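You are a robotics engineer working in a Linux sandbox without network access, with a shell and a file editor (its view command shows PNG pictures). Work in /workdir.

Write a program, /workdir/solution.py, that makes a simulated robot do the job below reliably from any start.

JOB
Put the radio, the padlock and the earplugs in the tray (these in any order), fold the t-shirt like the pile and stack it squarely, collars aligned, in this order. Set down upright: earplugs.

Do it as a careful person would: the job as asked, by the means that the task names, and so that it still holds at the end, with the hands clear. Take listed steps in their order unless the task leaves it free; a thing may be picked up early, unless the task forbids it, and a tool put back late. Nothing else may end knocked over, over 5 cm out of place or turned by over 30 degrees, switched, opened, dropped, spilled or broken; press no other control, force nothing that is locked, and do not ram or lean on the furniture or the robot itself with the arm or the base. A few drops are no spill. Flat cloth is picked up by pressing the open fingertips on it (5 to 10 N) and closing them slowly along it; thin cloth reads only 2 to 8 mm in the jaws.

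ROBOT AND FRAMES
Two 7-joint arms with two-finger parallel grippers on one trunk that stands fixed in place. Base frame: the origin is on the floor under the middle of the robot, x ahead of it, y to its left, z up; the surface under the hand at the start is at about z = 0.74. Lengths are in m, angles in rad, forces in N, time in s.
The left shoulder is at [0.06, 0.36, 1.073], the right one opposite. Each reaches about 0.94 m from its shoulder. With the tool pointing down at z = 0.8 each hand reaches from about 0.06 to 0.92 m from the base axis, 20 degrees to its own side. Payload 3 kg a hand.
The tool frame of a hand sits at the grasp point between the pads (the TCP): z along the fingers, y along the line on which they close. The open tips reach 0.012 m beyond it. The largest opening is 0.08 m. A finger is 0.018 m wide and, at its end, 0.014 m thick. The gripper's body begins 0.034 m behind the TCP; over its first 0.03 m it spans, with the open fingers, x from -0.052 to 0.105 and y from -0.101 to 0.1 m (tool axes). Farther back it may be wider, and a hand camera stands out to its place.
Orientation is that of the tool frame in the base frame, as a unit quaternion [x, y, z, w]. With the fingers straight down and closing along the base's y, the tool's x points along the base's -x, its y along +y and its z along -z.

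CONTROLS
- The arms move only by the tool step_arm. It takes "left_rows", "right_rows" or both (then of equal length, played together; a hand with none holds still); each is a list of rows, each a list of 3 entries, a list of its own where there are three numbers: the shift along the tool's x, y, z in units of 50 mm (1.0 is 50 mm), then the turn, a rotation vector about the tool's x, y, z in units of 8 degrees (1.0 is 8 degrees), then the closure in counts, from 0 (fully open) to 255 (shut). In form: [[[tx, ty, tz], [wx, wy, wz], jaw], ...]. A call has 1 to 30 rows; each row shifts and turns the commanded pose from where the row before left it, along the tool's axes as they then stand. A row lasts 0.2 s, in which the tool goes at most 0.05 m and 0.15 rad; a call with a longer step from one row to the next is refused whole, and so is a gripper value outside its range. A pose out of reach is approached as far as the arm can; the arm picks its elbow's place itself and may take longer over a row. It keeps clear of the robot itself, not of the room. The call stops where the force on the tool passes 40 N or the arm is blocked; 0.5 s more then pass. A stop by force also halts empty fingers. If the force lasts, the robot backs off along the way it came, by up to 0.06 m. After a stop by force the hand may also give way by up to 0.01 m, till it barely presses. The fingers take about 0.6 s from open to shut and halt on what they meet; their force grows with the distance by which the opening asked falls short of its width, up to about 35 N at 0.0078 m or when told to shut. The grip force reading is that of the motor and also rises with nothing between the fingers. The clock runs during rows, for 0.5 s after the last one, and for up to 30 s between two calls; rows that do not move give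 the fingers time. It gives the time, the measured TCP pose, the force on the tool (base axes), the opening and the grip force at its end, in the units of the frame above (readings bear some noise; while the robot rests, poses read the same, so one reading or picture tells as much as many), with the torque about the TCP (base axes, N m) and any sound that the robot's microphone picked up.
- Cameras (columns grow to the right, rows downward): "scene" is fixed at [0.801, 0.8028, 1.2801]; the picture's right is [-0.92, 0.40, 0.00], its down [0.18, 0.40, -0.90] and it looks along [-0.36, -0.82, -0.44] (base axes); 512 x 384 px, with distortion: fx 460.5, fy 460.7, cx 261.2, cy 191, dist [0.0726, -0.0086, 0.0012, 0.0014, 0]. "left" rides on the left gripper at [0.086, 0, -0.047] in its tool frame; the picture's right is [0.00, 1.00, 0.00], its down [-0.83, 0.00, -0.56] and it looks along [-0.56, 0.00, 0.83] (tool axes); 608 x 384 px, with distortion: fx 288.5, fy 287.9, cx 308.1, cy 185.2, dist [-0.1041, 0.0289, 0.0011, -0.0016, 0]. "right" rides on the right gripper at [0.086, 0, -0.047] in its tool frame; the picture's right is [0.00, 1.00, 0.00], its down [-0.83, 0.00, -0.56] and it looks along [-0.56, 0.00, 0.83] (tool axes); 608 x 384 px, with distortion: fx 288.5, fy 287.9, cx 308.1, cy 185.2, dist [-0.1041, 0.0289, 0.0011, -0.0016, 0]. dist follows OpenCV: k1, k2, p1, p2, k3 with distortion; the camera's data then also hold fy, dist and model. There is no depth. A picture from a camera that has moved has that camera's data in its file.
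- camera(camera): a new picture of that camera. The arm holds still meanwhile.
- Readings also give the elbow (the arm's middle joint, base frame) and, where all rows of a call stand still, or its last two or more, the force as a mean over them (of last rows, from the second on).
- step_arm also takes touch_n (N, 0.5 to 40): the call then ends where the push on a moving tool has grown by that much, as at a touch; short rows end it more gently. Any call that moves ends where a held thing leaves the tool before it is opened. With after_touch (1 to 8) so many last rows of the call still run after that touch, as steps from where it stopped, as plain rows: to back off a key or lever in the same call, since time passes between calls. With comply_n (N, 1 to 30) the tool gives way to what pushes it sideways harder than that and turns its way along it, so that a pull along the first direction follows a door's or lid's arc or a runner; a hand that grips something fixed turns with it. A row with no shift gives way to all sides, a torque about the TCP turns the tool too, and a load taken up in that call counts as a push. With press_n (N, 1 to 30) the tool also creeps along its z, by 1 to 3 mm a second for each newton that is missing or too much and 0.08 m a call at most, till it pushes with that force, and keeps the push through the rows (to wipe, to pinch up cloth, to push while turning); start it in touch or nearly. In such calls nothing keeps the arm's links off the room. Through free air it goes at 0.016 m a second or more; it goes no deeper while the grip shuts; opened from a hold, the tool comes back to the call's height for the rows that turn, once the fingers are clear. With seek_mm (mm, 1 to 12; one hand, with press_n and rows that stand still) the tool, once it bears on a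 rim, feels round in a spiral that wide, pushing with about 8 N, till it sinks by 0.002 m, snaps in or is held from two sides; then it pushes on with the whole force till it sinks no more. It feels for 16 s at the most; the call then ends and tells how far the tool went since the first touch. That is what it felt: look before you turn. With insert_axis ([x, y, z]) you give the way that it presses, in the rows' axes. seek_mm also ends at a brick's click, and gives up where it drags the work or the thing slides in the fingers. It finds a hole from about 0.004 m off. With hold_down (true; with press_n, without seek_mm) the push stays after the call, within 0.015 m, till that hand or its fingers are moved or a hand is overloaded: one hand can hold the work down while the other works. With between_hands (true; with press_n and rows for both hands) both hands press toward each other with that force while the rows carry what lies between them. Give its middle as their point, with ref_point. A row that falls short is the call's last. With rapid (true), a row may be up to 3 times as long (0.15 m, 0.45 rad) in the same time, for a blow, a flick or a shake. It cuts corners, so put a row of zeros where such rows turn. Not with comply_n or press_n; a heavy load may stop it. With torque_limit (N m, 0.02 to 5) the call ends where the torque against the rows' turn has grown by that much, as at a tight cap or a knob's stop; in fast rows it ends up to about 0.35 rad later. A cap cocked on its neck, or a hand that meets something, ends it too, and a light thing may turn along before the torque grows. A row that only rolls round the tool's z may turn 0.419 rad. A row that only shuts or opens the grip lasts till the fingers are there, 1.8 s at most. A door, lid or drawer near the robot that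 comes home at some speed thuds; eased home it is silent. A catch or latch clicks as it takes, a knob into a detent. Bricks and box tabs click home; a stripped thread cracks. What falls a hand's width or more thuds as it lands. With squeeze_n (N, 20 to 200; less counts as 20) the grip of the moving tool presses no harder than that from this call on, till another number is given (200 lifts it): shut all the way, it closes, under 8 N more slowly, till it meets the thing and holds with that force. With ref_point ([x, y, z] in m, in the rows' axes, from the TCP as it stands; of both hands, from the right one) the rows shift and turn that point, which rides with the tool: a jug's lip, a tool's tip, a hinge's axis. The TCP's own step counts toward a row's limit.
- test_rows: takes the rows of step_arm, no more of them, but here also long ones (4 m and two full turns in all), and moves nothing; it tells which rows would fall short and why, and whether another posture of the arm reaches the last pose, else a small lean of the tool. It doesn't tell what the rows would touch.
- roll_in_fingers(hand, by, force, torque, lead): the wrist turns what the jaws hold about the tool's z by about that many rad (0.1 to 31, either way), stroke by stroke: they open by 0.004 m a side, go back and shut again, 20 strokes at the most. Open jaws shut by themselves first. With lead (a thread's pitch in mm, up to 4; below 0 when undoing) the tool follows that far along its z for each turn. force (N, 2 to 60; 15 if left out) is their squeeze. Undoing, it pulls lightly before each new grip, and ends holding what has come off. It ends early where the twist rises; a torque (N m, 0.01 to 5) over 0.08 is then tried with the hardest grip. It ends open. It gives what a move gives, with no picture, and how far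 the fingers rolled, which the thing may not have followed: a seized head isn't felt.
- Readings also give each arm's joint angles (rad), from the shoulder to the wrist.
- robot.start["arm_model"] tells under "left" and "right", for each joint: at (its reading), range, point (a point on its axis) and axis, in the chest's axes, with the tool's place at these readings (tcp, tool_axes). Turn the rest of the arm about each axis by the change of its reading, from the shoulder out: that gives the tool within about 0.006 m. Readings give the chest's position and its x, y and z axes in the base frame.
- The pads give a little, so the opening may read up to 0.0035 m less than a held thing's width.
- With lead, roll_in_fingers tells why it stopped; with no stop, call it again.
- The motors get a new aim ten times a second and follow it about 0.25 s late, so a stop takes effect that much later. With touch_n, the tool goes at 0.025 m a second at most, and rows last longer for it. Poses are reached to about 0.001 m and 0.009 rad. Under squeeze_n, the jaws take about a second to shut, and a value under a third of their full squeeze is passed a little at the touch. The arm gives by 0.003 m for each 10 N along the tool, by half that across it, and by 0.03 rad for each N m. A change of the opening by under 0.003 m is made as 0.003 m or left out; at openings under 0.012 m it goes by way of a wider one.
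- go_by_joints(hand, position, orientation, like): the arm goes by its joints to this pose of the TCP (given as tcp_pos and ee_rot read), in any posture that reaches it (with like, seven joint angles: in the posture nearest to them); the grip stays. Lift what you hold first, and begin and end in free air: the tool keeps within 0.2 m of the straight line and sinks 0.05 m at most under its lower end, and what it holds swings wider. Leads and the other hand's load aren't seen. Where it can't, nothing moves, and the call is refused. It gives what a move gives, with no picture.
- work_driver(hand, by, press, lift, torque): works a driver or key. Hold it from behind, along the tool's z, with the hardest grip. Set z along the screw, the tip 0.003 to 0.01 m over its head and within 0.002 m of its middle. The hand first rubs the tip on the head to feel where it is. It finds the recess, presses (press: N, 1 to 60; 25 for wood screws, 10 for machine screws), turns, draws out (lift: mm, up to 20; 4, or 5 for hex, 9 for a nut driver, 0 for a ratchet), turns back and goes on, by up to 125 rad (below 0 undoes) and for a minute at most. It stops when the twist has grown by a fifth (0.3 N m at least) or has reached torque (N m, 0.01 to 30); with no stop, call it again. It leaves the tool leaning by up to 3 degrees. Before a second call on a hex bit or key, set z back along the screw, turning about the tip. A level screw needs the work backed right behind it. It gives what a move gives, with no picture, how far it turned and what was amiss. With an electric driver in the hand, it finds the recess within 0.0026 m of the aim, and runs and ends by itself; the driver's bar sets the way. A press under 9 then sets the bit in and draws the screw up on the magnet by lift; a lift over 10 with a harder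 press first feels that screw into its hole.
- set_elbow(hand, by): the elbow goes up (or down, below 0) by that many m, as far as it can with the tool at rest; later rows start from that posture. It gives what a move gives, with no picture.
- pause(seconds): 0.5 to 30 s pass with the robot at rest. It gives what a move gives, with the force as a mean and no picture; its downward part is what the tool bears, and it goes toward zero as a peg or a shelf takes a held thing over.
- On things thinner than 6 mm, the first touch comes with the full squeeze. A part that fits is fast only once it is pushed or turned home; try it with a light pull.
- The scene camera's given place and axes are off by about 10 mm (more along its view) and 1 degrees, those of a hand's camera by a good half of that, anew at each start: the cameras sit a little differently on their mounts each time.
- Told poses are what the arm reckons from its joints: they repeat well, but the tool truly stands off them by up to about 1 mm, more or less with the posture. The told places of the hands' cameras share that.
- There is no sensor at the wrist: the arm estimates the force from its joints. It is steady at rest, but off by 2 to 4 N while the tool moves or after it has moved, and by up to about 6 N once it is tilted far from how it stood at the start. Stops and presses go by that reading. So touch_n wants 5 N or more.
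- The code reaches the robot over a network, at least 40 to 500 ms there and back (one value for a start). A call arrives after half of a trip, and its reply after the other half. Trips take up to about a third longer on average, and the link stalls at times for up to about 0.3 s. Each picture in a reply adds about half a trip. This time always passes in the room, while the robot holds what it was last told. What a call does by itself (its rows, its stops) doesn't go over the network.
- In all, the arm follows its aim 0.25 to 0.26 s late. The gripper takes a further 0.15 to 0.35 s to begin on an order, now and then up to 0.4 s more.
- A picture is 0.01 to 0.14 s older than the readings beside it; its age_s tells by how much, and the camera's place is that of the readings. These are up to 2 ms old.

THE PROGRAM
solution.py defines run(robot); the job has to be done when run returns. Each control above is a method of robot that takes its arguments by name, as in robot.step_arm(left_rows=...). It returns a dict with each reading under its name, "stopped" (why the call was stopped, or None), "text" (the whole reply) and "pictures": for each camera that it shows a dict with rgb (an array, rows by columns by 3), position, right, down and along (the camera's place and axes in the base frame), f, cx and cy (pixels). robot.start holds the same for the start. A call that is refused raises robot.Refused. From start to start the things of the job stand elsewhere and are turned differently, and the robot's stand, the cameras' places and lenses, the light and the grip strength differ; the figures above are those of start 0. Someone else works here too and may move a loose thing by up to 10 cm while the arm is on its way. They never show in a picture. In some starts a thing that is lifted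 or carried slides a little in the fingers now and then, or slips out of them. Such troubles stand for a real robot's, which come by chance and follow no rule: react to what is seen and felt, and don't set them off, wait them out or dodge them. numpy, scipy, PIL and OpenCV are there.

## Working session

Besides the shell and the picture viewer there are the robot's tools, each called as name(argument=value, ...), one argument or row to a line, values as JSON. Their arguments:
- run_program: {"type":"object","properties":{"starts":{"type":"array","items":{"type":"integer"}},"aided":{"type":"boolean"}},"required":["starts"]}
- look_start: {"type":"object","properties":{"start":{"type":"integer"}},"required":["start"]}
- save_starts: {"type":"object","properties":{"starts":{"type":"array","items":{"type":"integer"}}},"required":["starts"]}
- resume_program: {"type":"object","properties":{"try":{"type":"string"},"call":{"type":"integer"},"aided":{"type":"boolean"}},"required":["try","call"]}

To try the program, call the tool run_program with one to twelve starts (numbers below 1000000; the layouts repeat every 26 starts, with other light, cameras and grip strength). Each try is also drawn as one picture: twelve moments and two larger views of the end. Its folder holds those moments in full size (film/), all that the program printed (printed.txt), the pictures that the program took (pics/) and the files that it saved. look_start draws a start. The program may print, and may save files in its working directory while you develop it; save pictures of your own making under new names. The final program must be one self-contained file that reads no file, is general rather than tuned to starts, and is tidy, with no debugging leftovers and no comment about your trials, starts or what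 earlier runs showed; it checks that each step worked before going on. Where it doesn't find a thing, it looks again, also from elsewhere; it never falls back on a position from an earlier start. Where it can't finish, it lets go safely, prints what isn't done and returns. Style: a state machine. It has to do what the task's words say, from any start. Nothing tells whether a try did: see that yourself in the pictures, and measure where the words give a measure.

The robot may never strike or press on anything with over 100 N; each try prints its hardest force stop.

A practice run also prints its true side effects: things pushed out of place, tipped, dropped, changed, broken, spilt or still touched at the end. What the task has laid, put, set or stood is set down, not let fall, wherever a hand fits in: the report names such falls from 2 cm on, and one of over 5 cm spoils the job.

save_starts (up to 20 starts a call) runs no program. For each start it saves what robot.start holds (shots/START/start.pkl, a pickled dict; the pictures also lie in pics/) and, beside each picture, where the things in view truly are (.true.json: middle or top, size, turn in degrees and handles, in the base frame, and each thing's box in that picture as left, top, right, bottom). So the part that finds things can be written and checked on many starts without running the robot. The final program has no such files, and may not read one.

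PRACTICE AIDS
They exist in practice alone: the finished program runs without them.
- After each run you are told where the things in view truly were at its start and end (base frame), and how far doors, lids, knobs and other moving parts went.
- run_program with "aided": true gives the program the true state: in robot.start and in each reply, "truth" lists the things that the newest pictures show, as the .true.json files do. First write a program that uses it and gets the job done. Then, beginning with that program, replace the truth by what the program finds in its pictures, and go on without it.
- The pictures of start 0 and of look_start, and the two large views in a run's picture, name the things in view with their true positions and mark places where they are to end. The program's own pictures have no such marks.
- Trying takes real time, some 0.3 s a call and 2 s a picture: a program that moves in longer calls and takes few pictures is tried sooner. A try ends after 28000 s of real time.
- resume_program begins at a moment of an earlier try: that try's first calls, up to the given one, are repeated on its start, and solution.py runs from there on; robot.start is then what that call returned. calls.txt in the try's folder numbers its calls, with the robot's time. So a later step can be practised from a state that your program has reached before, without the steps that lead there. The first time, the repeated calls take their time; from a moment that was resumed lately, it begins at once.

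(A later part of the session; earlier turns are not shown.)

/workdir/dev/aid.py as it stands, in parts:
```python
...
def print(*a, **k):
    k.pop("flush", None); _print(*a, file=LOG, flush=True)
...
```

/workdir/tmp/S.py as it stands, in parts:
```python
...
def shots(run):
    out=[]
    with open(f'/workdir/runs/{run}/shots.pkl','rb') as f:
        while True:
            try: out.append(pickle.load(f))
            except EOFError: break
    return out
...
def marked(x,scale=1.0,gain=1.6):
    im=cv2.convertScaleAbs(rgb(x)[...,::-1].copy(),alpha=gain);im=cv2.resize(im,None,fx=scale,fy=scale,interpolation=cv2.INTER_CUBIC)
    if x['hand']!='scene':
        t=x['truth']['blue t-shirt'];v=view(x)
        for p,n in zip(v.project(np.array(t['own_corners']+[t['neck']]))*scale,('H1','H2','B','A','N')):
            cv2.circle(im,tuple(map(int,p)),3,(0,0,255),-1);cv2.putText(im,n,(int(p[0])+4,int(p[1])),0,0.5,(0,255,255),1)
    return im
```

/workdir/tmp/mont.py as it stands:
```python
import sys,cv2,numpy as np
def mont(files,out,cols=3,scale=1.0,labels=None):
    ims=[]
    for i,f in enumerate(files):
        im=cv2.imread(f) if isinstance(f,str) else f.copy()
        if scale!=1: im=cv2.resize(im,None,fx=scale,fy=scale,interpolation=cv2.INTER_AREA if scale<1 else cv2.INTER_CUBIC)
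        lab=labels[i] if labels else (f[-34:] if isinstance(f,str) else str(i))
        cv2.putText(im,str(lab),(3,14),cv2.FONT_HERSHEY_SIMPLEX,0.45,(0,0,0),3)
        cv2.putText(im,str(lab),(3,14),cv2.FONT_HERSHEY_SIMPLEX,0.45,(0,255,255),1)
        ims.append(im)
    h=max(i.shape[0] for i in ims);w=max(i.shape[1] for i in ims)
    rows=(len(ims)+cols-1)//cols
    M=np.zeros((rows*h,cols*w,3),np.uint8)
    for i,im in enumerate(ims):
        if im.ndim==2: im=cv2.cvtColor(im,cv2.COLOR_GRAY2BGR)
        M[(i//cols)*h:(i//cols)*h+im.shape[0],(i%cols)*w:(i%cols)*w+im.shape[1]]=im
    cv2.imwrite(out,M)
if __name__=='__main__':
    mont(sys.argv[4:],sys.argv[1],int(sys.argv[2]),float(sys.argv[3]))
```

```bash
cd /workdir && cat src/e_items.py src/j_job.py
```

```text
# ---------------------------------------------------------------- planning how a thing goes into the tray

class Transfer:
    """One thing's way from where it lies to where it is set down."""

    ENTRY, HOVER = 0.18, 0.12

    def __init__(self, kind, box, hand, grasp):
        self.kind, self.box, self.hand, self.grasp = kind, box, hand, grasp
        self.twist, self.goal, self.floor = 0.0, None, 0.0

    @property
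    def opening(self):
        return min(0.08, 2 * self.kind.half[1] + 0.022)

    def holding(self, box):
        """The hand's pose that holds the thing level in this grasp when the thing is at that box."""
        return pose(box.point(*self.box.local(self.grasp[:2])), self.grasp[2] - TABLE_Z,
                    self.grasp[3] + box.angle - self.box.angle, self.grasp[4])

    def fingers(self, p, opening):
        """The room that the fingers take near their tips."""
        return Solid(p[:2], p[3], (0.011 + 0.03 * abs(p[4]), opening / 2 + 0.02), 0.0)

    def above(self, height, walls):
        """A pose above the grasp, the farther off a near wall the higher it is."""
        off = sum(normal * np.clip(0.2 + offset - self.grasp[:2] @ normal, 0, height - 0.08) for normal, offset in walls)
        return raised(np.r_[self.grasp[:2] + off, self.grasp[2:]], height)

    def descent(self):
        return [raised(self.grasp, self.kind.height + 0.04), raised(self.grasp, self.kind.height + 0.022)]

    def carry(self, solids):
        """The lift and the way to above the goal, no higher than what is in between demands."""
        end = self.holding(self.goal)
        line = np.linspace(self.grasp[:2], end[:2], 40)
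        over = [s.height for s in solids if s.distance(line).min() < 0.03 + self.kind.half[0] + self.kind.tail]
        height = self.grasp[2] - TABLE_Z + max(over + [0.01]) + 0.011
        return [raised(self.grasp, height), raised(end, height)]

    def landing(self):
        return self.holding(self.goal) + (0, 0, self.floor, 0, 0, 0)


def grasps(body, hand, kind, box, solids):
    """Ways for a hand to take a thing, most convenient first, each with the arm's state when it holds."""
    arm, options = body.arms[hand], []
    bearing = angle_of(box.centre - arm.shoulder[:2])
    long = kind.half[0] > 0.04
    for yaw in arm.yaws(box.centre, box.angle, math.pi if kind.tail else math.pi / 4):
        facing = Solid(box.centre, box.angle if kind.tail else yaw, box.half, box.height)
        for pitch, roll, shift in itertools.product((0.0, -0.2, 0.13, -0.4), (0.0, -0.17, 0.17) if long else (0.0,),
                                                    (0.0, -0.022) if long else (0.0,)):
            way = Transfer(kind, facing, hand, pose(box.point(shift, 0), kind.grasp + 0.025 * abs(roll), yaw, pitch, roll))
            if arm.fits(way.grasp[:3], way.grasp, ()):
                crowding = min([box_gap(way.fingers(way.grasp, way.opening), s) for s in solids] + [0.01])
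                cost = 0.15 * abs(yaw - bearing) + 4 * abs(pitch) + 12 * abs(roll) + 40 * abs(shift) - 100 * crowding
                options.append((cost, way))
    hard = [s for s in solids if s.height < 0.06]
    away = sum(normal @ left_of(heading(bearing)) for normal, offset in body.walls
               if arm.shoulder[:2] @ normal - offset < 0.4)
    for _, way in sorted(options, key=lambda o: o[0])[:40]:
        entry, path = way.above(way.ENTRY, body.walls), [way.above(way.HOVER, body.walls), *way.descent(), way.grasp]
        for way.twist in (0.6 * np.sign(away), np.sign(away)) if abs(away) > 0.3 else (0.0,):
            joints = arm.posture(entry, way.twist)
            room, state = (-1, None) if joints is None else body.foresee(hand, path, (entry, joints), False, hard)
            if room > 0.008:
                yield way, state


def tray_slots(body, way, tray, contents, table):
    """Places in the tray with room for the thing and the fingers; the handiest corner is kept for last."""
    kind, arm, slots = way.kind, body.arms[way.hand], []
    inner = Solid(tray.centre, tray.angle, tray.half - TRAY_WALL - 0.003, 0)
    places = np.array([tray.point(*o) for o in itertools.product(np.arange(-0.07, 0.071, 0.005), repeat=2)])
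    handiest = max(rectangle(tray.centre, tray.angle, inner.half - 0.035), key=lambda c: c @ (table.left - table.inward))
    for quarter in range(-3, 4):
        angle = way.box.angle + wrap(tray.angle - way.box.angle, QUARTER) + quarter * QUARTER
        box = Solid((0, 0), angle, kind.half, kind.height)
        hold = way.holding(box)
        if not np.isclose(arm.yaws(tray.centre, hold[3]), hold[3]).any():
            continue
        shapes = kind.whole(box), way.fingers(hold, 2 * kind.half[1] + 0.012)
        rim = np.concatenate([np.linspace(s.corners, np.roll(s.corners, 1, 0), 5).reshape(-1, 2) for s in shapes])
        points = places[:, None] + rim
        room = np.min([-inner.distance(points)] + [s.distance(points) for s in contents], (0, 2))
        middles = places + shapes[0].centre
        packing = np.linalg.norm(middles - handiest, axis=1) + np.abs(tray.local(middles)).max(1)
        kept = np.linalg.norm(points[:, :len(rim) // 2] - handiest, axis=-1).min(1)
        packing -= 5 * np.maximum(0.04 - kept, 0) if kind.tail else 0
        score = 25 * np.minimum(room, 0.011 if kind.tail else 0.016) + packing - 0.006 * abs(quarter)
        allowed = (room > 0.003) & arm.fits(np.c_[places, np.zeros(len(places))] + hold[:3], hold, body.walls)
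        for _ in range(3):
            if allowed.any():
                best = np.argmax(np.where(allowed, score, -1))
                slots.append((score[best], Solid(places[best], angle, kind.half, kind.height)))
                allowed &= (places - places[best]) @ table.left > 0.008
    return [box for _, box in sorted(slots, key=lambda s: -s[0])]


def handover_spots(way, table, solids, shoulders):
    """Free places on the table, those that both hands reach best first."""
    places = np.array([table.place(deep, table.across(way.box.centre) + across)
                       for deep in np.arange(0.07, 0.3, 0.02) for across in np.arange(-0.6, 0.6, 0.02)])
    places = places[np.min([s.distance(places) for s in solids], 0) > 0.075]
    reach = np.linalg.norm(places - shoulders[OTHER[way.hand]][:2], axis=1)
    cost = 3 * np.maximum(reach - 0.68, 0) + np.linalg.norm(places - way.box.centre, axis=1)
    return [Solid(places[i], way.box.angle, way.kind.half, way.kind.height) for i in np.argsort(cost)[:12] if reach[i] < 0.75]


def workable(body, way, state, goals, floor, solids):
    """Give the transfer the first of these goals that the arm can serve; tell whether there was one."""
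    way.floor = floor
    for way.goal in goals[:12]:
        path = way.carry(solids) + [way.landing(), raised(way.landing(), way.HOVER)]
        if body.foresee(way.hand, path, state, False, [s for s in solids if s.height < 0.06])[0] > 0.008:
            return True
    return False


# ---------------------------------------------------------------- the state machine

class Job:
    """Each state does one step, checks it and returns the state that comes next."""

    LIMITS = {"survey": 3, "choose_item": 24, "pick_item": 20, "place_item": 16, "aim_item": 6, "check_item": 12}

    def __init__(self, robot):
        self.body = Body(robot)
        self.shoulders = {h: arm.shoulder for h, arm in self.body.arms.items()}
        self.table = self.tray = self.pile = self.heap = self.way = None
        self.items, self.stowed, self.given_up = {}, set(), set()
        self.visits = {}
        self.stacked = False

    def run(self, state="survey"):
        while state != "finish":
            state = self.step(state)
        self.finish()

    def step(self, state):
        self.visits[state] = self.visits.get(state, 0) + 1
        if self.visits[state] > self.LIMITS.get(state, 4):
            return "finish"
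        try:
            return getattr(self, state)()
        except (Trouble, self.body.robot.Refused) as trouble:
            return self.recover(state, trouble)

    def recover(self, state, trouble):
        print(f"{state}: {trouble}")
        self.let_go()
        if state == "survey":
            return "survey"
        return "check_item" if state.endswith("_item") and self.way else "finish"

    def let_go(self):
        """Set down whatever the hands hold, open them and lift them clear."""
        for hand in HANDS:
            if self.body.jaws[hand] == 255 and self.body.gap(hand) > 0.001:
                self.body.move({hand: [raised(self.body.pose(hand), 0.013)]}, touch_n=6, lean=False)
                self.body.grip({hand: self.body.gap(hand) + 0.02}, rows=3)
        for hand in HANDS:
            here = self.body.pose(hand)
            if here[2] < TABLE_Z + 0.14:
                self.body.move({hand: [raised(here, 0.15)]}, speed=0.12)

    def finish(self):
        self.let_go()
        missing = [f"the {kind.name} not in the tray" for kind in ITEMS if kind.name not in self.stowed]
        missing += [] if self.stacked else ["the t-shirt not folded and stacked"]
        print("Not done: " + ", ".join(missing) if missing else "Done.")

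    # ------------------------------------------------------------ looking

    def go(self, hand, goals, twist=0.0):
        """Bring the empty hand through free air to the first of these poses it can get to; tell whether it did."""
        body, solids = self.body, [s for s in (self.tray, self.pile, self.heap) if s is not None]
        here = body.pose(hand)
        for goal in goals:
            joints = body.arms[hand].posture(goal, twist)
            if joints is None or body.room(body.arms[hand].balls(*body.arms[hand].forward(joints)), solids) < 0.01:
                continue
            if here[2] < TABLE_Z + 0.16:
                body.travel({hand: [raised(here, 0.17)]})
            if np.linalg.norm(goal - here) < 0.15 and np.abs(joints - body.joints(hand)).max() < 0.3:
                body.travel({hand: [goal]})
                return True
            for inward in (0.0, 0.1, 0.1):
                here = body.pose(hand)
                if inward and body.walls:
                    normal = min(body.walls, key=lambda w: here[:2] @ w[0] - w[1])[0]
                    body.travel({hand: [here + np.r_[inward * normal, 0, 0, 0, 0]]})
                if body.swing_room(hand, joints, solids) > 0.008:
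                    body.swing(hand, goal, joints)
                    return True
        return False

    def park(self, hand):
        here, home = self.body.pose(hand), self.shoulders[hand][:2]
        if np.linalg.norm(here[:2] - home - (0.36, 0)) > 0.1 or here[2] < TABLE_Z + 0.19:
            yaw = np.clip(here[3], -1.5, 1.5)
            self.go(hand, [pose(home + (ahead, SIDE[hand] * out), 0.34, yaw)
                           for ahead, out in ((0.36, 0.04), (0.36, -0.04), (0.3, -0.14))])

    def overlook(self, xy, height=0.3, hands=None):
        """A picture from above a place, by a hand that can get there; None if neither can."""
        for hand in hands or sorted(HANDS, key=lambda h: np.linalg.norm(self.shoulders[h][:2] - xy)):
            bearing = angle_of(xy - self.shoulders[hand][:2])
            yaws = [self.body.pose(hand)[3]] + [bearing - SIDE[hand] * k * 0.8 for k in range(4)]
            goals = [pose(xy + (0.06 - back * height) * heading(yaw), height, yaw, pitch)
                     for back, pitch in ((0.15, -0.25), (0.5, 0.0)) for yaw in yaws]
            goals = [g for g in goals if self.body.arms[hand].fits(g[:3], g, self.body.walls)]
            if goals:
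                self.make_way(hand, xy)
                if self.go(hand, goals):
                    return self.body.look(hand)
        return None

    def make_way(self, hand, *places):
        """Park the other hand if it is near where this one is going."""
        line = np.concatenate([np.linspace(self.body.pose(hand)[:2], xy, 10) for xy in places])
        if np.linalg.norm(line - self.body.pose(OTHER[hand])[:2], axis=1).min() < 0.4:
            self.park(OTHER[hand])

    def survey(self):
        """Find the table and its walls, calibrate the hand cameras, and find all things of the job."""
        body, start = self.body, self.body.robot.start
        first = self.visits["survey"] == 1
        views = [body.view(start["pictures"][h], h) for h in HANDS] if first else [body.look(h) for h in HANDS]
        ahead = 0.42 + 0.06 * (self.visits["survey"] - 1)
        vantages = (("left", (ahead, 0.16), 0.58, 0.0, -0.25), ("right", (ahead, -0.25), 0.58, 0.0, -0.25),
                    ("left", (ahead + 0.16, 0.25), 0.4, -1.3, -0.15), ("left", (ahead + 0.08, 0.3), 0.42, 1.2, -0.15),
                    ("left", (ahead, 0.44), 0.42, 0.0, -0.1), ("right", (ahead + 0.12, -0.2), 0.4, 1.3, -0.15),
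                    ("right", (ahead + 0.08, -0.2), 0.42, -0.7, -0.15))
        for number, (hand, xy, height, yaw, pitch) in enumerate(vantages):
            if self.go(hand, [pose(np.add(xy, shift), height, yaw, pitch) for shift in ((0, 0), (-0.06, 0.1))]):
                views.append(body.look(hand))
            if number < 2:
                body.walls = Table(views, self.shoulders.values()).walls
        for view in views:
            view.mount(np.zeros(6))
        body.mounts = calibrate(views, Grid((0.2, -0.8), (1.2, 0.9), 0.003))
        for view in views:
            view.mount(body.mounts[view.hand])
        self.table = Table(views, self.shoulders.values())
        body.walls = self.table.walls
        self.tray, self.pile = find_tray(views), find_pile(views)
        if self.tray is None or self.pile is None:
            raise Trouble("the tray or the pile is not in view")
        self.heap = find_heap(views, self.table, self.pile)
        self.items = {kind.name: kind.find(views, self.table) for kind in ITEMS}
        return "choose_item"

    # ------------------------------------------------------------ things into the tray

    def solids(self, but=None):
        others = [k.whole(self.items[k.name]) for k in ITEMS if k is not but and self.items[k.name] is not None]
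        return [s for s in (self.tray, self.pile, self.heap) if s is not None] + others

    def contents(self, but):
        return [k.whole(self.items[k.name]) for k in ITEMS if k is not but and k.name in self.stowed]

    def search(self, kind):
        """Look for a thing from above where it was last seen, then along the whole table."""
        last = self.items[kind.name]
        middle = self.table.across(self.tray.centre)
        places = [] if last is None else [last.centre]
        for xy in places + [self.table.place(0.22, middle + across) for across in (0.05, 0.35, 0.65)]:
            view = self.overlook(xy, 0.36)
            box = view and kind.find([view], self.table)
            if box is not None:
                return kind.find([view], self.table, box.centre) or box
        return None

    def aim(self, way, state):
        """Choose the transfer's place in the tray."""
        slots = tray_slots(self.body, way, self.tray, self.contents(way.kind), self.table)
        return workable(self.body, way, state, slots, TRAY_FLOOR, self.solids(way.kind))

    def plan(self, kind):
        """A transfer into the tray, else one to a spot where the other hand can take over."""
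        box, solids = self.items[kind.name], self.solids(kind)
        hands = sorted(HANDS, key=lambda h: np.linalg.norm(self.shoulders[h][:2] - self.tray.centre))
        for hand in hands:
            if np.linalg.norm(self.shoulders[hand][:2] - self.tray.centre) < 0.9:
                for way, state in grasps(self.body, hand, kind, box, solids):
                    if self.aim(way, state):
                        return way
        for way, state in grasps(self.body, hands[1], kind, box, solids):
            if workable(self.body, way, state, handover_spots(way, self.table, solids, self.shoulders), 0.0, solids):
                return way
        return None

    def choose_item(self):
        todo = [kind for kind in ITEMS if kind.name not in self.stowed | self.given_up]
        for kind in todo:
            if self.items[kind.name] is None:
                self.items[kind.name] = self.search(kind)
            self.way = self.items[kind.name] and self.plan(kind)
            if self.way:
                return "pick_item"
        self.given_up.update(kind.name for kind in todo)
        return "read_shirt"

    def pick_item(self):
        body, way = self.body, self.way
        hand, kind = way.hand, way.kind
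        self.make_way(hand, way.grasp[:2], way.goal.centre)
        if not self.go(hand, [way.above(way.ENTRY, body.walls)], way.twist):
            raise Trouble(f"no free way to the {kind.name}")
        body.travel({hand: [way.above(way.HOVER, body.walls)]}, opening=way.opening, lean=False)
        box = self.items[kind.name] = kind.find([body.look(hand)], self.table, way.box.centre)
        if box is None:
            self.items[kind.name] = way.box
            return "check_item"
        box.angle = way.box.angle + (wrap(box.angle - way.box.angle) if kind.tail else 0.0)
        if np.linalg.norm(box.centre - way.box.centre) > 0.012 or abs(box.angle - way.box.angle) > 0.15:
            return "choose_item"
        way.grasp[:4], way.box = way.holding(box)[:4], box
        body.travel({hand: way.descent()}, speed=0.15, lean=False)
        if not body.move({hand: [way.grasp]}, speed=0.05, touch_n=8, lean=False):
            raise Trouble(f"the fingers met something beside the {kind.name}")
        body.grip({hand: 0.0})
        if not self.holds(way):
            raise Trouble(f"the {kind.name} is not in the grip")
        return "place_item"

    def holds(self, way):
        return abs(self.body.gap(way.hand) - 2 * way.kind.half[1]) < 0.008

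    def look_past(self, way):
        """A picture by the hand that holds the thing, with the thing itself left out."""
        view, here = self.body.look(way.hand), self.body.pose(way.hand)
        corners = rectangle(way.goal.centre, way.goal.angle, way.kind.half + 0.006)
        view.hide([at(c, here[2] - way.grasp[2] + h) for c in corners for h in (-0.004, way.kind.height + 0.004)])
        return view

    def place_item(self):
        body, way = self.body, self.way
        hand, kind = way.hand, way.kind
        for goal in way.carry(self.solids(kind)):
            if not (body.move({hand: [goal]}, speed=0.17, lean=False) and self.holds(way)):
                raise Trouble(f"the {kind.name} did not arrive")
        way.grasp, way.box = way.holding(way.goal), way.goal
        if way.floor and not tray_stands(self.look_past(way), self.tray):
            return "aim_item"
        landing = way.landing()
        body.move({hand: [landing - (0, 0, 0.006, 0, 0, 0)]}, speed=0.05, touch_n=6, lean=False)
        if not self.holds(way):
            raise Trouble(f"the {kind.name} left the grip")
        if body.pose(hand)[2] > landing[2] + 0.008:
            return "aim_item"
        body.grip({hand: 2 * kind.half[1] + 0.012}, rows=3)
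        self.items[kind.name] = way.goal
        body.travel({hand: [raised(landing, way.HOVER)]}, speed=0.15, lean=False)
        return "check_item"

    def aim_item(self):
        """With the thing in the hand, look at the tray from higher up and choose the place in it anew."""
        body, way = self.body, self.way
        body.move({way.hand: [raised(way.grasp, 0.22)]}, speed=0.15, lean=False)
        self.tray = find_tray([self.look_past(way)], self.tray) or self.tray
        if not self.aim(way, (body.pose(way.hand), body.joints(way.hand))):
            raise Trouble(f"no place in the tray for the {way.kind.name}")
        return "place_item"

    def check_item(self):
        """See where the thing last handled is now."""
        kind, hand = self.way.kind, self.way.hand
        view = self.body.look(hand)
        box = kind.find([view], self.table, self.body.pose(hand)[:2], floor=TRAY_FLOOR) or self.search(kind)
        if box is None or self.items[kind.name] is not self.way.goal or self.way.goal.distance(box.centre) > -0.005:
            self.items[kind.name] = box
        if box is None:
            self.given_up.add(kind.name)
        elif self.tray.distance(self.items[kind.name].corners).max() < 0.0:
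            self.stowed.add(kind.name)
        return "choose_item"

    def read_shirt(self):
        return "finish"


def run(robot):
    Job(robot).run()
```

```bash
cd /workdir && cat dev/dbg.py dev/x2.py tmp/S.py tmp/L.py
```

```text
# ======================================================= development only
import pickle, os, traceback
LOG = open("log.txt", "w")
T0 = time.time()
SHOTS = []
np.set_printoptions(precision=3, suppress=True, linewidth=200)
def log(*a):
    print(*a, file=LOG, flush=True)
class Spy:
    def __init__(s, r, n=0):
        s.r = r; s.start = r.start; s.Refused = r.Refused; s.n = n; s.truth = {}; s.state = ""
    def __getattr__(s, name):
        f = getattr(s.r, name)
        def call(**k):
            s.n += 1
            res = f(**k)
            for t in res.get("truth") or []: s.truth[t["name"]] = t
            if name != "camera":
                rows = [v for kk, v in k.items() if kk.endswith("_rows")]
                opts = {kk: v for kk, v in k.items() if not kk.endswith("_rows") and kk not in ("position", "like", "orientation")}
                log(f"  #{s.n} [{res['clock']:.1f}|{time.time()-T0:.0f}] {name[:4]} n={len(rows[0]) if rows else ''} {opts or ''}", *[
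                    f"{h[0]}:{np.round(res[h+'_tcp_pos'],3)} g{res[h+'_finger_gap']*1000:.1f} F{np.round(res[h+'_contact_force'],0)}" for h in HANDS if h + "_rows" in k or not rows],
                    (res["stopped"] or "")[:70])
            return res
        return call
_view = Body.view
def view_(s, picture, hand):
    v = _view(s, picture, hand)
    ok, png = cv2.imencode(".png", v.rgb)
    pic = {k: x for k, x in picture.items() if k != "rgb"}
    SHOTS.append(dict(state=s.robot.state, n=s.robot.n, hand=hand, pic=pic, png=png, gap=s.gap(hand), clear=np.packbits(v.clear), mount=s.mounts[hand], truth=dict(s.robot.truth)))
    with open("shots.pkl", "ab") as f: pickle.dump(SHOTS[-1], f)
    log(f"  #{s.robot.n} look {hand} shot {len(SHOTS)-1}")
    return v
Body.view = view_
def plain(o):
    if isinstance(o, dict): return {k: plain(v) for k, v in o.items() if k not in ("robot", "pictures")}
    if isinstance(o, (list, tuple)): return type(o)(plain(v) for v in o)
    if type(o).__name__ == "Kind": return {"__kind__": o.name}
    if type(o).__name__ == "View": return None
    if hasattr(o, "__dict__") and type(o).__name__ in globals(): return {"__class__": type(o).__name__, **plain(o.__dict__)}
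    return o
def unplain(o):
    if isinstance(o, dict):
        if "__kind__" in o: return [k for k in ITEMS if k.name == o["__kind__"]][0]
        d = {k: unplain(v) for k, v in o.items() if k != "__class__"}
        if "__class__" in o:
            x = object.__new__(globals()[o["__class__"]]); x.__dict__.update(d); return x
        return d
    if isinstance(o, (list, tuple)): return type(o)(unplain(v) for v in o)
    return o
_step = Job.step
def step_(s, state):
    spy = s.body.robot
    spy.state = state
    log(f"STATE {state} after #{spy.n} cpu {time.process_time():.1f}")
    import zlib
    with open(f"state_{spy.n}.pkl", "wb") as f: f.write(zlib.compress(pickle.dumps((state, plain(s))), 1))
    if state in STOP_AT: return "finish"
    return _step(s, state)
Job.step = step_
_rec = Job.recover
def rec_(s, state, trouble):
    log("TROUBLE", state, trouble, "line", traceback.extract_tb(trouble.__traceback__)[1].lineno)
    return _rec(s, state, trouble)
Job.recover = rec_
STOP_AT = ()
RESUME = None
def run(robot):
    if RESUME and "arm_model" not in robot.start or RESUME and robot.start["clock"] > 0:
        import zlib
        path, n, first = RESUME
        state, data = pickle.loads(zlib.decompress(open(f"/workdir/runs/{path}/state_{n}.pkl", "rb").read()))
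        job = unplain(data); job.body.robot = Spy(robot, n)
        job.run(first or state)
    else:
        Job(Spy(robot)).run()

# ---- truth-assisted cloth experiment
def T(s, tag=""):
    t = s.body.robot.truth["blue t-shirt"]
    K = np.array(t["own_corners"] + [t["neck"]])
    log("   SHIRT", tag, np.c_[s.table.deep(K), s.table.across(K) - s.y0, K[:, 2] - TABLE_Z].round(3).tolist(), "open", t["lies_open"], "top", t["top_z"])
    return K[:, :2]
def spot(s, d, a): return s.table.place(d, s.y0 + a)
def scene(s):
    pic = s.body.robot.camera(camera="scene")["pictures"]["scene"]
    SHOTS.append(dict(state=s.body.robot.state, n=s.body.robot.n, hand="scene", png=cv2.imencode(".png", np.ascontiguousarray(pic["rgb"]))[1], truth=dict(s.body.robot.truth)))
    with open("shots.pkl", "ab") as f: pickle.dump(SHOTS[-1], f)
def overview(s, tag):
    b = s.body
    b.travel({h: [raised(b.pose(h), 0.16)] for h in HANDS})
    b.travel({h: [pose(spot(s, 0.2, SIDE[h] * 0.17), 0.42, s.table.yaw, -0.3)] for h in HANDS}, speed=0.4, spin=1.5, opening=0.08)
    for h in HANDS: b.look(h)
    return T(s, tag)
def near_yaw(s, h, xy, yaw, period=2*math.pi, want=None):
    ys = s.body.arms[h].yaws(xy, yaw, period)
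    want = s.body.pose(h)[3] if want is None else want
    return min(ys, key=lambda y: abs(y - want)) if ys else yaw
def pinch(s, grips, opening=0.03, press=6, swing=True):
    """grips: hand -> (anchor xy, outward unit or zero, yaw)"""
    b = s.body
    P = {h: pose(a + o * opening / 2, 0.017, y) for h, (a, o, y) in grips.items()}
    if swing:
        for h, p in P.items():
            if not s.go(h, [b.arms[h].leaned(raised(p, 0.17))]): log("no go", h, p)
    else:
        b.travel({h: [raised(p, 0.12)] for h, p in P.items()}, speed=0.35, spin=1.4, opening=opening)
    for h in P: b.look(h)
    b.move({h: [raised(p, 0.05), raised(p, 0.022)] for h, p in P.items()}, opening=opening, speed=0.2)
    b.grip({h: opening for h in P}, rows=3, press_n=press)
    n = 4
    rows = {}
    for h, (a, o, y) in grips.items():
        sh = b.axes(h).T @ np.r_[-o * opening / 2, 0] / 0.05 / n
        rows[h + "_rows"] = [[sh.tolist(), [0, 0, 0], 255 if i == n - 1 else b.counts(opening * (1 - (i + 1) / n))] for i in range(n)] + [[[0, 0, 0], [0, 0, 0], 255]] * 2
        b.jaws[h] = 255
    b.reply = b.robot.step_arm(**rows, press_n=press)
def release(s, hands, opening=0.03):
    s.body.grip({h: opening for h in hands}, rows=2)
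def read_shirt(s):
    b = s.body
    s.y0 = (s.table.across(s.tray.corners).max() + s.table.across(s.pile.corners).min()) / 2
    s.V = int(round(s.table.edge * 1000)) 
    log("y0", s.y0, "edge", s.table.edge)
    s.park("left")
    s.overlook(s.heap.centre, 0.3, ["right"])
    T(s, "heap")
    t = b.robot.truth["blue t-shirt"]; c = np.array(t["centre"][:2]); A = np.array(t["corners"][0][:2])
    d = unit(c - A); A = A + 0.014 * d
    pinch(s, {"right": (A, 0 * d, angle_of(d))}, 0.035)
    u, v, Y = s.table.inward, s.table.left, s.table.yaw
    b.move({"right": [pose(A, 0.06, angle_of(d)), pose(c - 0.2 * u + 0.03 * v, 0.07, Y), pose(c - 0.18 * u - 0.14 * v, 0.07, Y + 0.8), pose(c - 0.1 * u - 0.27 * v, 0.08, Y + QUARTER)]}, spin=1.0)
    s.heap = None
    return "second"
def second(s):
    b = s.body; u, v, Y = s.table.inward, s.table.left, s.table.yaw
    here = b.pose("right")[:2]
    s.go("left", [pose(here + 0.1 * u + 0.27 * v, 0.27, Y - QUARTER, -0.2)]); b.look("left")
    K = T(s, "towed"); B = K[2]
    d = unit(here - B)
    pinch(s, {"left": (B + 0.006 * d, 0 * d, near_yaw(s, "left", B, angle_of(d), math.pi, Y - QUARTER))}, 0.03, swing=False)
    def both(deep, half, height, off=0): return {h: pose(spot(s, deep, off + SIDE[h] * half), height, Y - SIDE[h] * QUARTER) for h in HANDS}
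    def way(*ps): return {h: [p[h] for p in ps] for h in HANDS}
    b.move(way(both(0.14, 0.16, 0.25), both(0.05, 0.21, 0.43)), spin=1.0)
    b.move(way(both(0.05, 0.33, 0.43)), touch_n=5, speed=0.1)
    l, r = (s.table.across(b.pose(h)) - s.y0 for h in HANDS); half = (l - r) / 2 - 0.008
    scene(s); T(s, "taut")
    b.move(way(both(0.05, half, 0.32), both(0.12, half, 0.22), both(0.37, half, 0.05)))
    release(s, HANDS)
    return "hem"
def hem(s):
    b = s.body; u, v, Y = s.table.inward, s.table.left, s.table.yaw
    K = overview(s, "laid")
    H = dict(zip(HANDS, sorted(K[:2], key=lambda p: -p @ v)))
    w = unit(H["left"] - H["right"]); n = -left_of(w)
    pinch(s, {h: (H[h] + 0.032 * n - SIDE[h] * 0.018 * w, -n, angle_of(n) - SIDE[h] * QUARTER) for h in HANDS}, 0.028, swing=False)
    def both(deep, half, height, off=0): return {h: pose(spot(s, deep, off + SIDE[h] * half), height, Y - SIDE[h] * QUARTER) for h in HANDS}
    def way(*ps): return {h: [p[h] for p in ps] for h in HANDS}
    b.move(way(both(0.12, 0.135, 0.15), both(0.3, 0.135, 0.5)))
    b.move(way(both(0.3, 0.2, 0.5)), touch_n=5, speed=0.1)
    l, r = (s.table.across(b.pose(h)) - s.y0 for h in HANDS); half = (l - r) / 2 - 0.005
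    far = min(0.53, 0.91 - s.table.edge)
    b.move(way(both(far, half, 0.49)), spin=1.0)
    scene(s); T(s, "hung")
    b.move(way(both(far, half, 0.44), both(far - 0.12, half, 0.31), both(0.1, half, 0.05), both(0.05, half, 0.02)), spin=1.0)
    release(s, HANDS)
    return "sleeves"
def frame(s, K):
    M = K[:2].mean(0); w = unit(K[0] - K[1]); w = w * np.sign(w @ s.table.left); n = -left_of(w)
    H = dict(zip(HANDS, sorted(K[:2], key=lambda p: -p @ w))); S = dict(zip(HANDS, sorted(K[2:4], key=lambda p: -p @ w)))
    return M, n, w, H, S
def sleeves(s):
    b = s.body
    K = overview(s, "flat")
    M, n, w, H, S = frame(s, K)
    if min(abs((S[h] - M) @ w) for h in HANDS) < 0.245:
        pinch(s, {h: (S[h], 0 * n, near_yaw(s, h, S[h], angle_of(n) + math.pi, want=-SIDE[h] * math.pi)) for h in HANDS}, 0.03)
        L = (K[4] - M) @ n
        b.move({h: [raised(b.pose(h), 0.05), pose(M + (L - 0.11) * n + SIDE[h] * 0.262 * w, 0.04, b.pose(h)[3])] for h in HANDS}, speed=0.12)
        release(s, HANDS)
        overview(s, "pulled")
    s.side = "left"
    return "side"
def side(s):
    b = s.body; K = T(s, "before side"); sg = SIDE[s.side]
    if s.side == "left": s.F = frame(s, K); s.neck = K[4]
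    M, n, w, H, S = s.F
    H, S = (min(ks, key=lambda k: np.linalg.norm(k - o[s.side])) for ks, o in ((K[:2], H), (K[2:4], S)))
    near = H + 0.02 * n - sg * 0.028 * w
    far = S - 0.018 * n - sg * 0.04 * w
    W = 0.098
    def mirror(p): return p - 2 * ((p - M) @ w - sg * W) * w
    cost = lambda h: max(np.linalg.norm(p - s.shoulders[h][:2]) for p in (far, mirror(far))) + 0.0
    fh = min(HANDS, key=lambda h: max(cost(h), np.linalg.norm(near - s.shoulders[OTHER[h]][:2]))); nh = OTHER[fh]
    log("far hand", fh)
    G = {fh: (far, sg * w, near_yaw(s, fh, far, angle_of(n) + math.pi, want=-SIDE[fh] * math.pi)), nh: (near, sg * w, angle_of(n))}
    pinch(s, G, 0.025)
    paths = {}
    for h, (a, o, y) in G.items():
        r = abs((a - M) @ w) - W
        paths[h] = [pose(a - sg * w * r * (1 - math.cos(t)), 0.016 + 0.8 * r * math.sin(t) + 0.008 * t / math.pi, y) for t in np.linspace(0, math.pi, 7)[1:]]
    b.move(paths, speed=0.15)
    scene(s)
    release(s, HANDS)
    b.move({h: [raised(b.pose(h), 0.17)] for h in HANDS})
    b.look(nh); b.look(fh)
    s.go(nh, [pose(spot(s, 0.05, SIDE[nh] * 0.25), 0.25, s.table.yaw)])
    s.go(fh, [pose(spot(s, 0.25, SIDE[fh] * 0.25), 0.25, s.table.yaw)])
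    overview(s, "side " + s.side)
    if s.side == "left":
        s.side = "right"; return "side"
    return "half"
def half(s):
    b = s.body; u, v, Y = s.table.inward, s.table.left, s.table.yaw
    K = T(s, "before half"); M, n, w, H, S = s.F
    M = K[:2].mean(0); L = (K[4] - M) @ n
    A = {h: M + 0.033 * n + SIDE[h] * 0.068 * w for h in HANDS}
    pinch(s, {h: (A[h], -n, angle_of(n) - SIDE[h] * QUARTER) for h in HANDS}, 0.028, swing=False)
    back = max(0.0, s.table.edge + s.table.deep(K[4]) - 0.78)
    r = L / 2 - 0.033
    paths = {h: [pose(A[h] - back * n, 0.03, angle_of(n) - SIDE[h] * QUARTER)] + [pose(A[h] - back * n + n * r * (1 - math.cos(t)), 0.02 + 0.7 * r * math.sin(t) + 0.012 * t / math.pi, angle_of(n) - SIDE[h] * QUARTER) for t in np.linspace(0, math.pi, 9)[1:]] for h in HANDS}
    b.move(paths, speed=0.17)
    scene(s)
    release(s, HANDS)
    K = overview(s, "half")
    s.fold = K[4] - n * (L / 2 + 0.004); s.n = n
    return "stack"
def stack(s):
    b = s.body; n = s.n
    s.park("right")
    t = b.robot.truth["blue t-shirt"]; log(t)
    C = np.array(t["corners"])[:, :2]; near = C[np.argsort(C @ n)[:2]]
    F = near.mean(0); L = (C @ n).max() - F @ n
    pinch(s, {"left": (F + 0.045 * n, -n, angle_of(n) - QUARTER)}, 0.05, press=8)
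    y = b.pose("left")[3]; free = L - 0.045
    b.move({"left": [pose(F + 0.06 * n, 0.08, y), pose(F + 0.17 * n, free + 0.1, y)]}, speed=0.15)
    scene(s); T(s, "lifted")
    p = s.pile; y2 = p.angle + QUARTER
    far = p.point(0.115, 0)
    b.move({"left": [pose(far, free + 0.1, y2)]}, speed=0.15, spin=0.9)
    scene(s); T(s, "over pile")
    b.move({"left": [pose(far, free + 0.055, y2), pose(far - 0.05 * p.along, free - 0.005, y2), pose(far - free * p.along, 0.066, y2, 0, -0.3)]}, speed=0.1)
    scene(s)
    release(s, ["left"], 0.04)
    h = b.pose("left")
    b.move({"left": [h + np.r_[-0.03 * p.along, 0.05, 0, 0, 0], raised(h, 0.25)]}, speed=0.12)
    b.look("left")
    s.overlook(p.centre, 0.33, ["left"]); T(s, "end"); log(b.robot.truth["blue t-shirt"])
    return "finish"
for f in (read_shirt, second, hem, sleeves, side, half, stack): setattr(Job, f.__name__, f)
from L import *
import zlib
def shots(run):
    out=[]
    with open(f'/workdir/runs/{run}/shots.pkl','rb') as f:
        while True:
            try: out.append(pickle.load(f))
            except EOFError: break
    return out
def rgb(s): return cv2.imdecode(s['png'],cv2.IMREAD_COLOR)
def view(s):
    v=View(dict(s['pic'],rgb=rgb(s)),s['hand'],s['gap'])
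    v.mount(s['mount']); v.clear=np.unpackbits(s['clear'])[:v.clear.size].reshape(v.clear.shape)>0
    return v
def unplain(o):
    if isinstance(o, dict):
        if "__kind__" in o: return [k for k in ITEMS if k.name == o["__kind__"]][0]
        d = {k: unplain(v) for k, v in o.items() if k != "__class__"}
        if "__class__" in o:
            x = object.__new__(globals()[o["__class__"]]); x.__dict__.update(d); return x
        return d
    if isinstance(o, (list, tuple)): return type(o)(unplain(v) for v in o)
    return o
def job(run,n=None):
    fs=sorted(glob.glob(f'/workdir/runs/{run}/state_*.pkl'),key=lambda f:int(f.split('_')[-1][:-4]))
    f=fs[-1] if n is None else [x for x in fs if int(x.split('_')[-1][:-4])<=n][-1]
    return unplain(pickle.loads(zlib.decompress(open(f,'rb').read()))[1])
if __name__=='__main__':
    # S.py out cols scale run:idx,idx ...
    ims=[];labs=[]
    for a in sys.argv[4:]:
        r,i=a.split(':');S=shots(r)
        if i[0].isalpha(): i=','.join(str(k) for k,x in enumerate(S) if x['state'] in i.split(',') or x['state']+'/'+x['hand'][0] in i.split(',')) or '9999'
        idx=range(*[int(x) if x else len(S) for x in i.split('..')]) if '..' in i else map(int,i.split(','))
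        for k in idx:
            if k<len(S): ims.append(rgb(S[k])[...,::-1].copy());labs.append(f"{r[4:]} {k} #{S[k]['n']} {S[k]['state']} {S[k]['hand'][0]}")
    mont(ims,sys.argv[1],int(sys.argv[2]),float(sys.argv[3]),labs)
def marked(x,scale=1.0,gain=1.6):
    im=cv2.convertScaleAbs(rgb(x)[...,::-1].copy(),alpha=gain);im=cv2.resize(im,None,fx=scale,fy=scale,interpolation=cv2.INTER_CUBIC)
    if x['hand']!='scene':
        t=x['truth']['blue t-shirt'];v=view(x)
        for p,n in zip(v.project(np.array(t['own_corners']+[t['neck']]))*scale,('H1','H2','B','A','N')):
            cv2.circle(im,tuple(map(int,p)),3,(0,0,255),-1);cv2.putText(im,n,(int(p[0])+4,int(p[1])),0,0.5,(0,255,255),1)
    return im
import glob,pickle,sys,os
sys.path.insert(0,'/workdir/tmp')
from mont import mont
exec(''.join(open(f).read() for f in sorted(glob.glob('/workdir/src/*.py'))))
np.set_printoptions(precision=3,suppress=True,linewidth=170)
TR=pickle.load(open('/workdir/tmp/truth.pkl','rb'))
def toprgb(v,g,h=0.0,gain=1.0):
    p=v.project(np.dstack([g.xy,np.full(g.shape,TABLE_Z+h)])).astype(np.float32)
    m=cv2.remap(v.rgb,p,None,cv2.INTER_LINEAR)[...,::-1]
    return cv2.convertScaleAbs(np.ascontiguousarray(m[::-1,::-1]),alpha=gain)
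def px(g,xy):
    c=g.cell(np.asarray(xy)[...,:2]);return np.stack([g.shape[1]-1-c[...,1],g.shape[0]-1-c[...,0]],-1).round().astype(np.int32)
def dot(im,g,xy,col=(0,0,255),r=3):
    for p in px(g,xy).reshape(-1,2): cv2.circle(im,tuple(map(int,p)),r,col,-1)
def poly(im,g,xy,col=(0,255,255),closed_=True): cv2.polylines(im,[px(g,xy)],closed_,col,1)
```

```bash
cd /workdir && export PYTHONPATH=$PYTHONPATH:tmp && ls runs | tail -12 && grep -n "STATE\|SHIRT" runs/008_start2/log.txt | tail -14 && cat > tmp/v1.py <<'E'
from S import *
ims=[];labs=[]
for r in ('008_start1','008_start2','008_start3'):
    for k,x in enumerate(shots(r)):
        if x['state'] in ('read_shirt','second','hem') :
            ims.append(marked(x,1.0));labs.append(f"{r[4:]} {k} {x['state']} {x['hand']}")
print(labs)
mont(ims[:12],'tmp/a.png',3,0.9,labs[:12])
E
python3 tmp/v1.py; tail -40 runs/008_start2/log.txt
```

```text
007_start4
007_start5
007_start6
007_start7
007_start8
007_start9
008_start1
008_start12
008_start2
008_start22
008_start3
008_start9
44:STATE place_item after #34 cpu 10.5
51:STATE check_item after #40 cpu 10.6
53:STATE choose_item after #41 cpu 10.8
54:STATE pick_item after #41 cpu 10.9
62:STATE place_item after #48 cpu 11.0
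69:STATE check_item after #54 cpu 11.1
71:STATE choose_item after #55 cpu 11.2
72:STATE read_shirt after #55 cpu 11.2
77:   SHIRT heap [[0.165, 0.047, 0.002], [0.232, -0.001, 0.004], [0.232, -0.058, 0.001], [0.187, 0.116, 0.001], [0.343, 0.004, 0.009]] open 0.18 top 0.828
84:STATE second after #64 cpu 11.4
87:   SHIRT towed [[0.175, -0.194, 0.002], [0.166, -0.104, 0.003], [0.2, -0.053, 0.001], [0.122, -0.246, 0.001], [0.07, -0.035, 0.012]] open 0.18 top 0.827
95:   SHIRT taut [[0.07, 0.061, 0.309], [0.088, 0.157, 0.309], [0.018, 0.045, 0.068], [0.075, -0.283, 0.342], [0.06, -0.204, 0.157]] open 0.21 top 1.17
98:STATE hem after #76 cpu 11.7
103:   SHIRT laid [[0.313, 0.031, 0.002], [0.337, 0.137, 0.002], [0.022, 0.046, 0.01], [0.342, -0.299, 0.002], [0.148, -0.182, 0.005]] open 0.62 top 0.783
['start1 18 read_shirt right', 'start1 19 read_shirt right', 'start1 20 second left', 'start1 21 second left', 'start1 22 second scene', 'start1 23 hem left', 'start1 24 hem right', 'start2 18 read_shirt right', 'start2 19 read_shirt right', 'start2 20 second left', 'start2 21 second left', 'start2 22 second scene', 'start2 23 hem left', 'start2 24 hem right', 'start3 20 read_shirt right', 'start3 21 read_shirt right', 'start3 22 second left', 'start3 23 second left', 'start3 24 second scene', 'start3 25 hem left', 'start3 26 hem right']
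  #53 [94.2|140] step n=3  r:[ 0.653 -0.342  0.771] g56.3 F[-1. -2. -1.] 
  #54 [95.4|142] step n=3  r:[ 0.654 -0.342  0.859] g56.3 F[-0. -2. -2.] 
STATE check_item after #54 cpu 11.1
  #55 look right shot 17
STATE choose_item after #55 cpu 11.2
STATE read_shirt after #55 cpu 11.2
y0 0.010519093292781445 edge 0.388
  #56 [96.8|144] step n=2  r:[ 0.653 -0.342  0.91 ] g56.3 F[ 1. -1. -2.] 
  #57 [99.5|147] go_b n= {'hand': 'right'} l:[0.42 0.44 1.16] g80.1 F[-1.  0.  2.] r:[0.622 0.033 1.039] g56.3 F[-1. -3. -1.] 
  #58 look right shot 18
   SHIRT heap [[0.165, 0.047, 0.002], [0.232, -0.001, 0.004], [0.232, -0.058, 0.001], [0.187, 0.116, 0.001], [0.343, 0.004, 0.009]] open 0.18 top 0.828
  #59 [101.2|150] go_b n= {'hand': 'right'} l:[0.42 0.44 1.16] g80.1 F[-2.  0.  1.] r:[0.547 0.123 0.91 ] g56.3 F[ 2. -2. -2.] 
  #60 look right shot 19
  #61 [103.1|156] step n=5  r:[0.547 0.123 0.762] g35.2 F[ 0. -2. -1.] 
  #62 [104.4|169] step n=3 {'press_n': 6} r:[0.548 0.124 0.757] g35.0 F[-1. -3.  6.] 
  #63 [106.7|194] step n=6 {'press_n': 6} r:[0.548 0.124 0.757] g2.9 F[ 0. -0.  6.] 
  #64 [110.0|236] step n=13 {'rapid': True} r:[ 0.529 -0.232  0.815] g2.7 F[-1. -1. -1.] 
STATE second after #64 cpu 11.4
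  #65 [113.2|261] go_b n= {'hand': 'left'} l:[0.629 0.039 1.01 ] g80.1 F[-2.  1.  1.] r:[ 0.529 -0.232  0.815] g2.7 F[ 0. -1. -2.] 
  #66 look left shot 20
   SHIRT towed [[0.175, -0.194, 0.002], [0.166, -0.104, 0.003], [0.2, -0.053, 0.001], [0.122, -0.246, 0.001], [0.07, -0.035, 0.012]] open 0.18 top 0.827
  #67 [115.4|280] step n=3 {'rapid': True} l:[ 0.586 -0.048  0.86 ] g29.8 F[0. 0. 0.] 
  #68 look left shot 21
  #69 [117.0|294] step n=3  l:[ 0.587 -0.049  0.762] g29.8 F[-1.  2.  2.] 
  #70 [118.2|306] step n=3 {'press_n': 6} l:[ 0.587 -0.049  0.759] g29.8 F[-2.  2.  4.] 
  #71 [120.3|324] step n=6 {'press_n': 6} l:[ 0.587 -0.049  0.758] g0.9 F[-1. -1.  6.] 
  #72 [124.3|359] step n=13 {'rapid': True} l:[0.437 0.218 1.169] g0.7 F[-1. -2.  1.] r:[ 0.439 -0.2    1.169] g2.7 F[-0. -2. -2.] 
  #73 [126.8|372] step n=7 {'touch_n': 5} l:[0.438 0.252 1.169] g0.7 F[-1. -3.  2.] r:[ 0.438 -0.234  1.17 ] g2.7 F[-0.  2. -2.] stopped in row 3 (right hand): the force on the tool changed by as muc
   SHIRT taut [[0.07, 0.061, 0.309], [0.088, 0.157, 0.309], [0.018, 0.045, 0.068], [0.075, -0.283, 0.342], [0.06, -0.204, 0.157]] open 0.21 top 1.17
  #75 [130.3|401] step n=13  l:[0.757 0.245 0.791] g0.7 F[-0. -2.  3.] r:[ 0.759 -0.224  0.791] g2.7 F[-0.  1. -1.] 
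  #76 [132.7|415] step n=2  l:[0.757 0.246 0.79 ] g29.8 F[-2.  0.  1.] r:[ 0.758 -0.224  0.79 ] g29.8 F[-0. -2. -2.] 
STATE hem after #76 cpu 11.7
  #77 [133.9|417] step n=3  l:[0.757 0.246 0.899] g29.8 F[-0.  2.  1.] r:[ 0.758 -0.224  0.9  ] g29.8 F[ 0. -2. -1.] 
  #78 [136.6|420] step n=6 {'rapid': True} l:[0.588 0.18  1.161] g80.1 F[-1.  0.  1.] r:[ 0.588 -0.159  1.159] g79.7 F[-0. -4. -1.] 
  #79 look left shot 23
  #80 look right shot 24
   SHIRT laid [[0.313, 0.031, 0.002], [0.337, 0.137, 0.002], [0.022, 0.046, 0.01], [0.342, -0.299, 0.002], [0.148, -0.182, 0.005]] open 0.62 top 0.783
  #81 [141.5|429] step n=7 {'rapid': True} l:[0.741 0.131 0.863] g28.4 F[-0. 11.  7.] r:[0.71  0.033 0.882] g28.4 F[  0. -12.  -7.] 
TROUBLE hem the arm did not get there (out of reach) line 1396
  #82 [142.6|430] step n=2  l:[0.741 0.132 0.882] g28.4 F[ 4. 14. -7.] 
```

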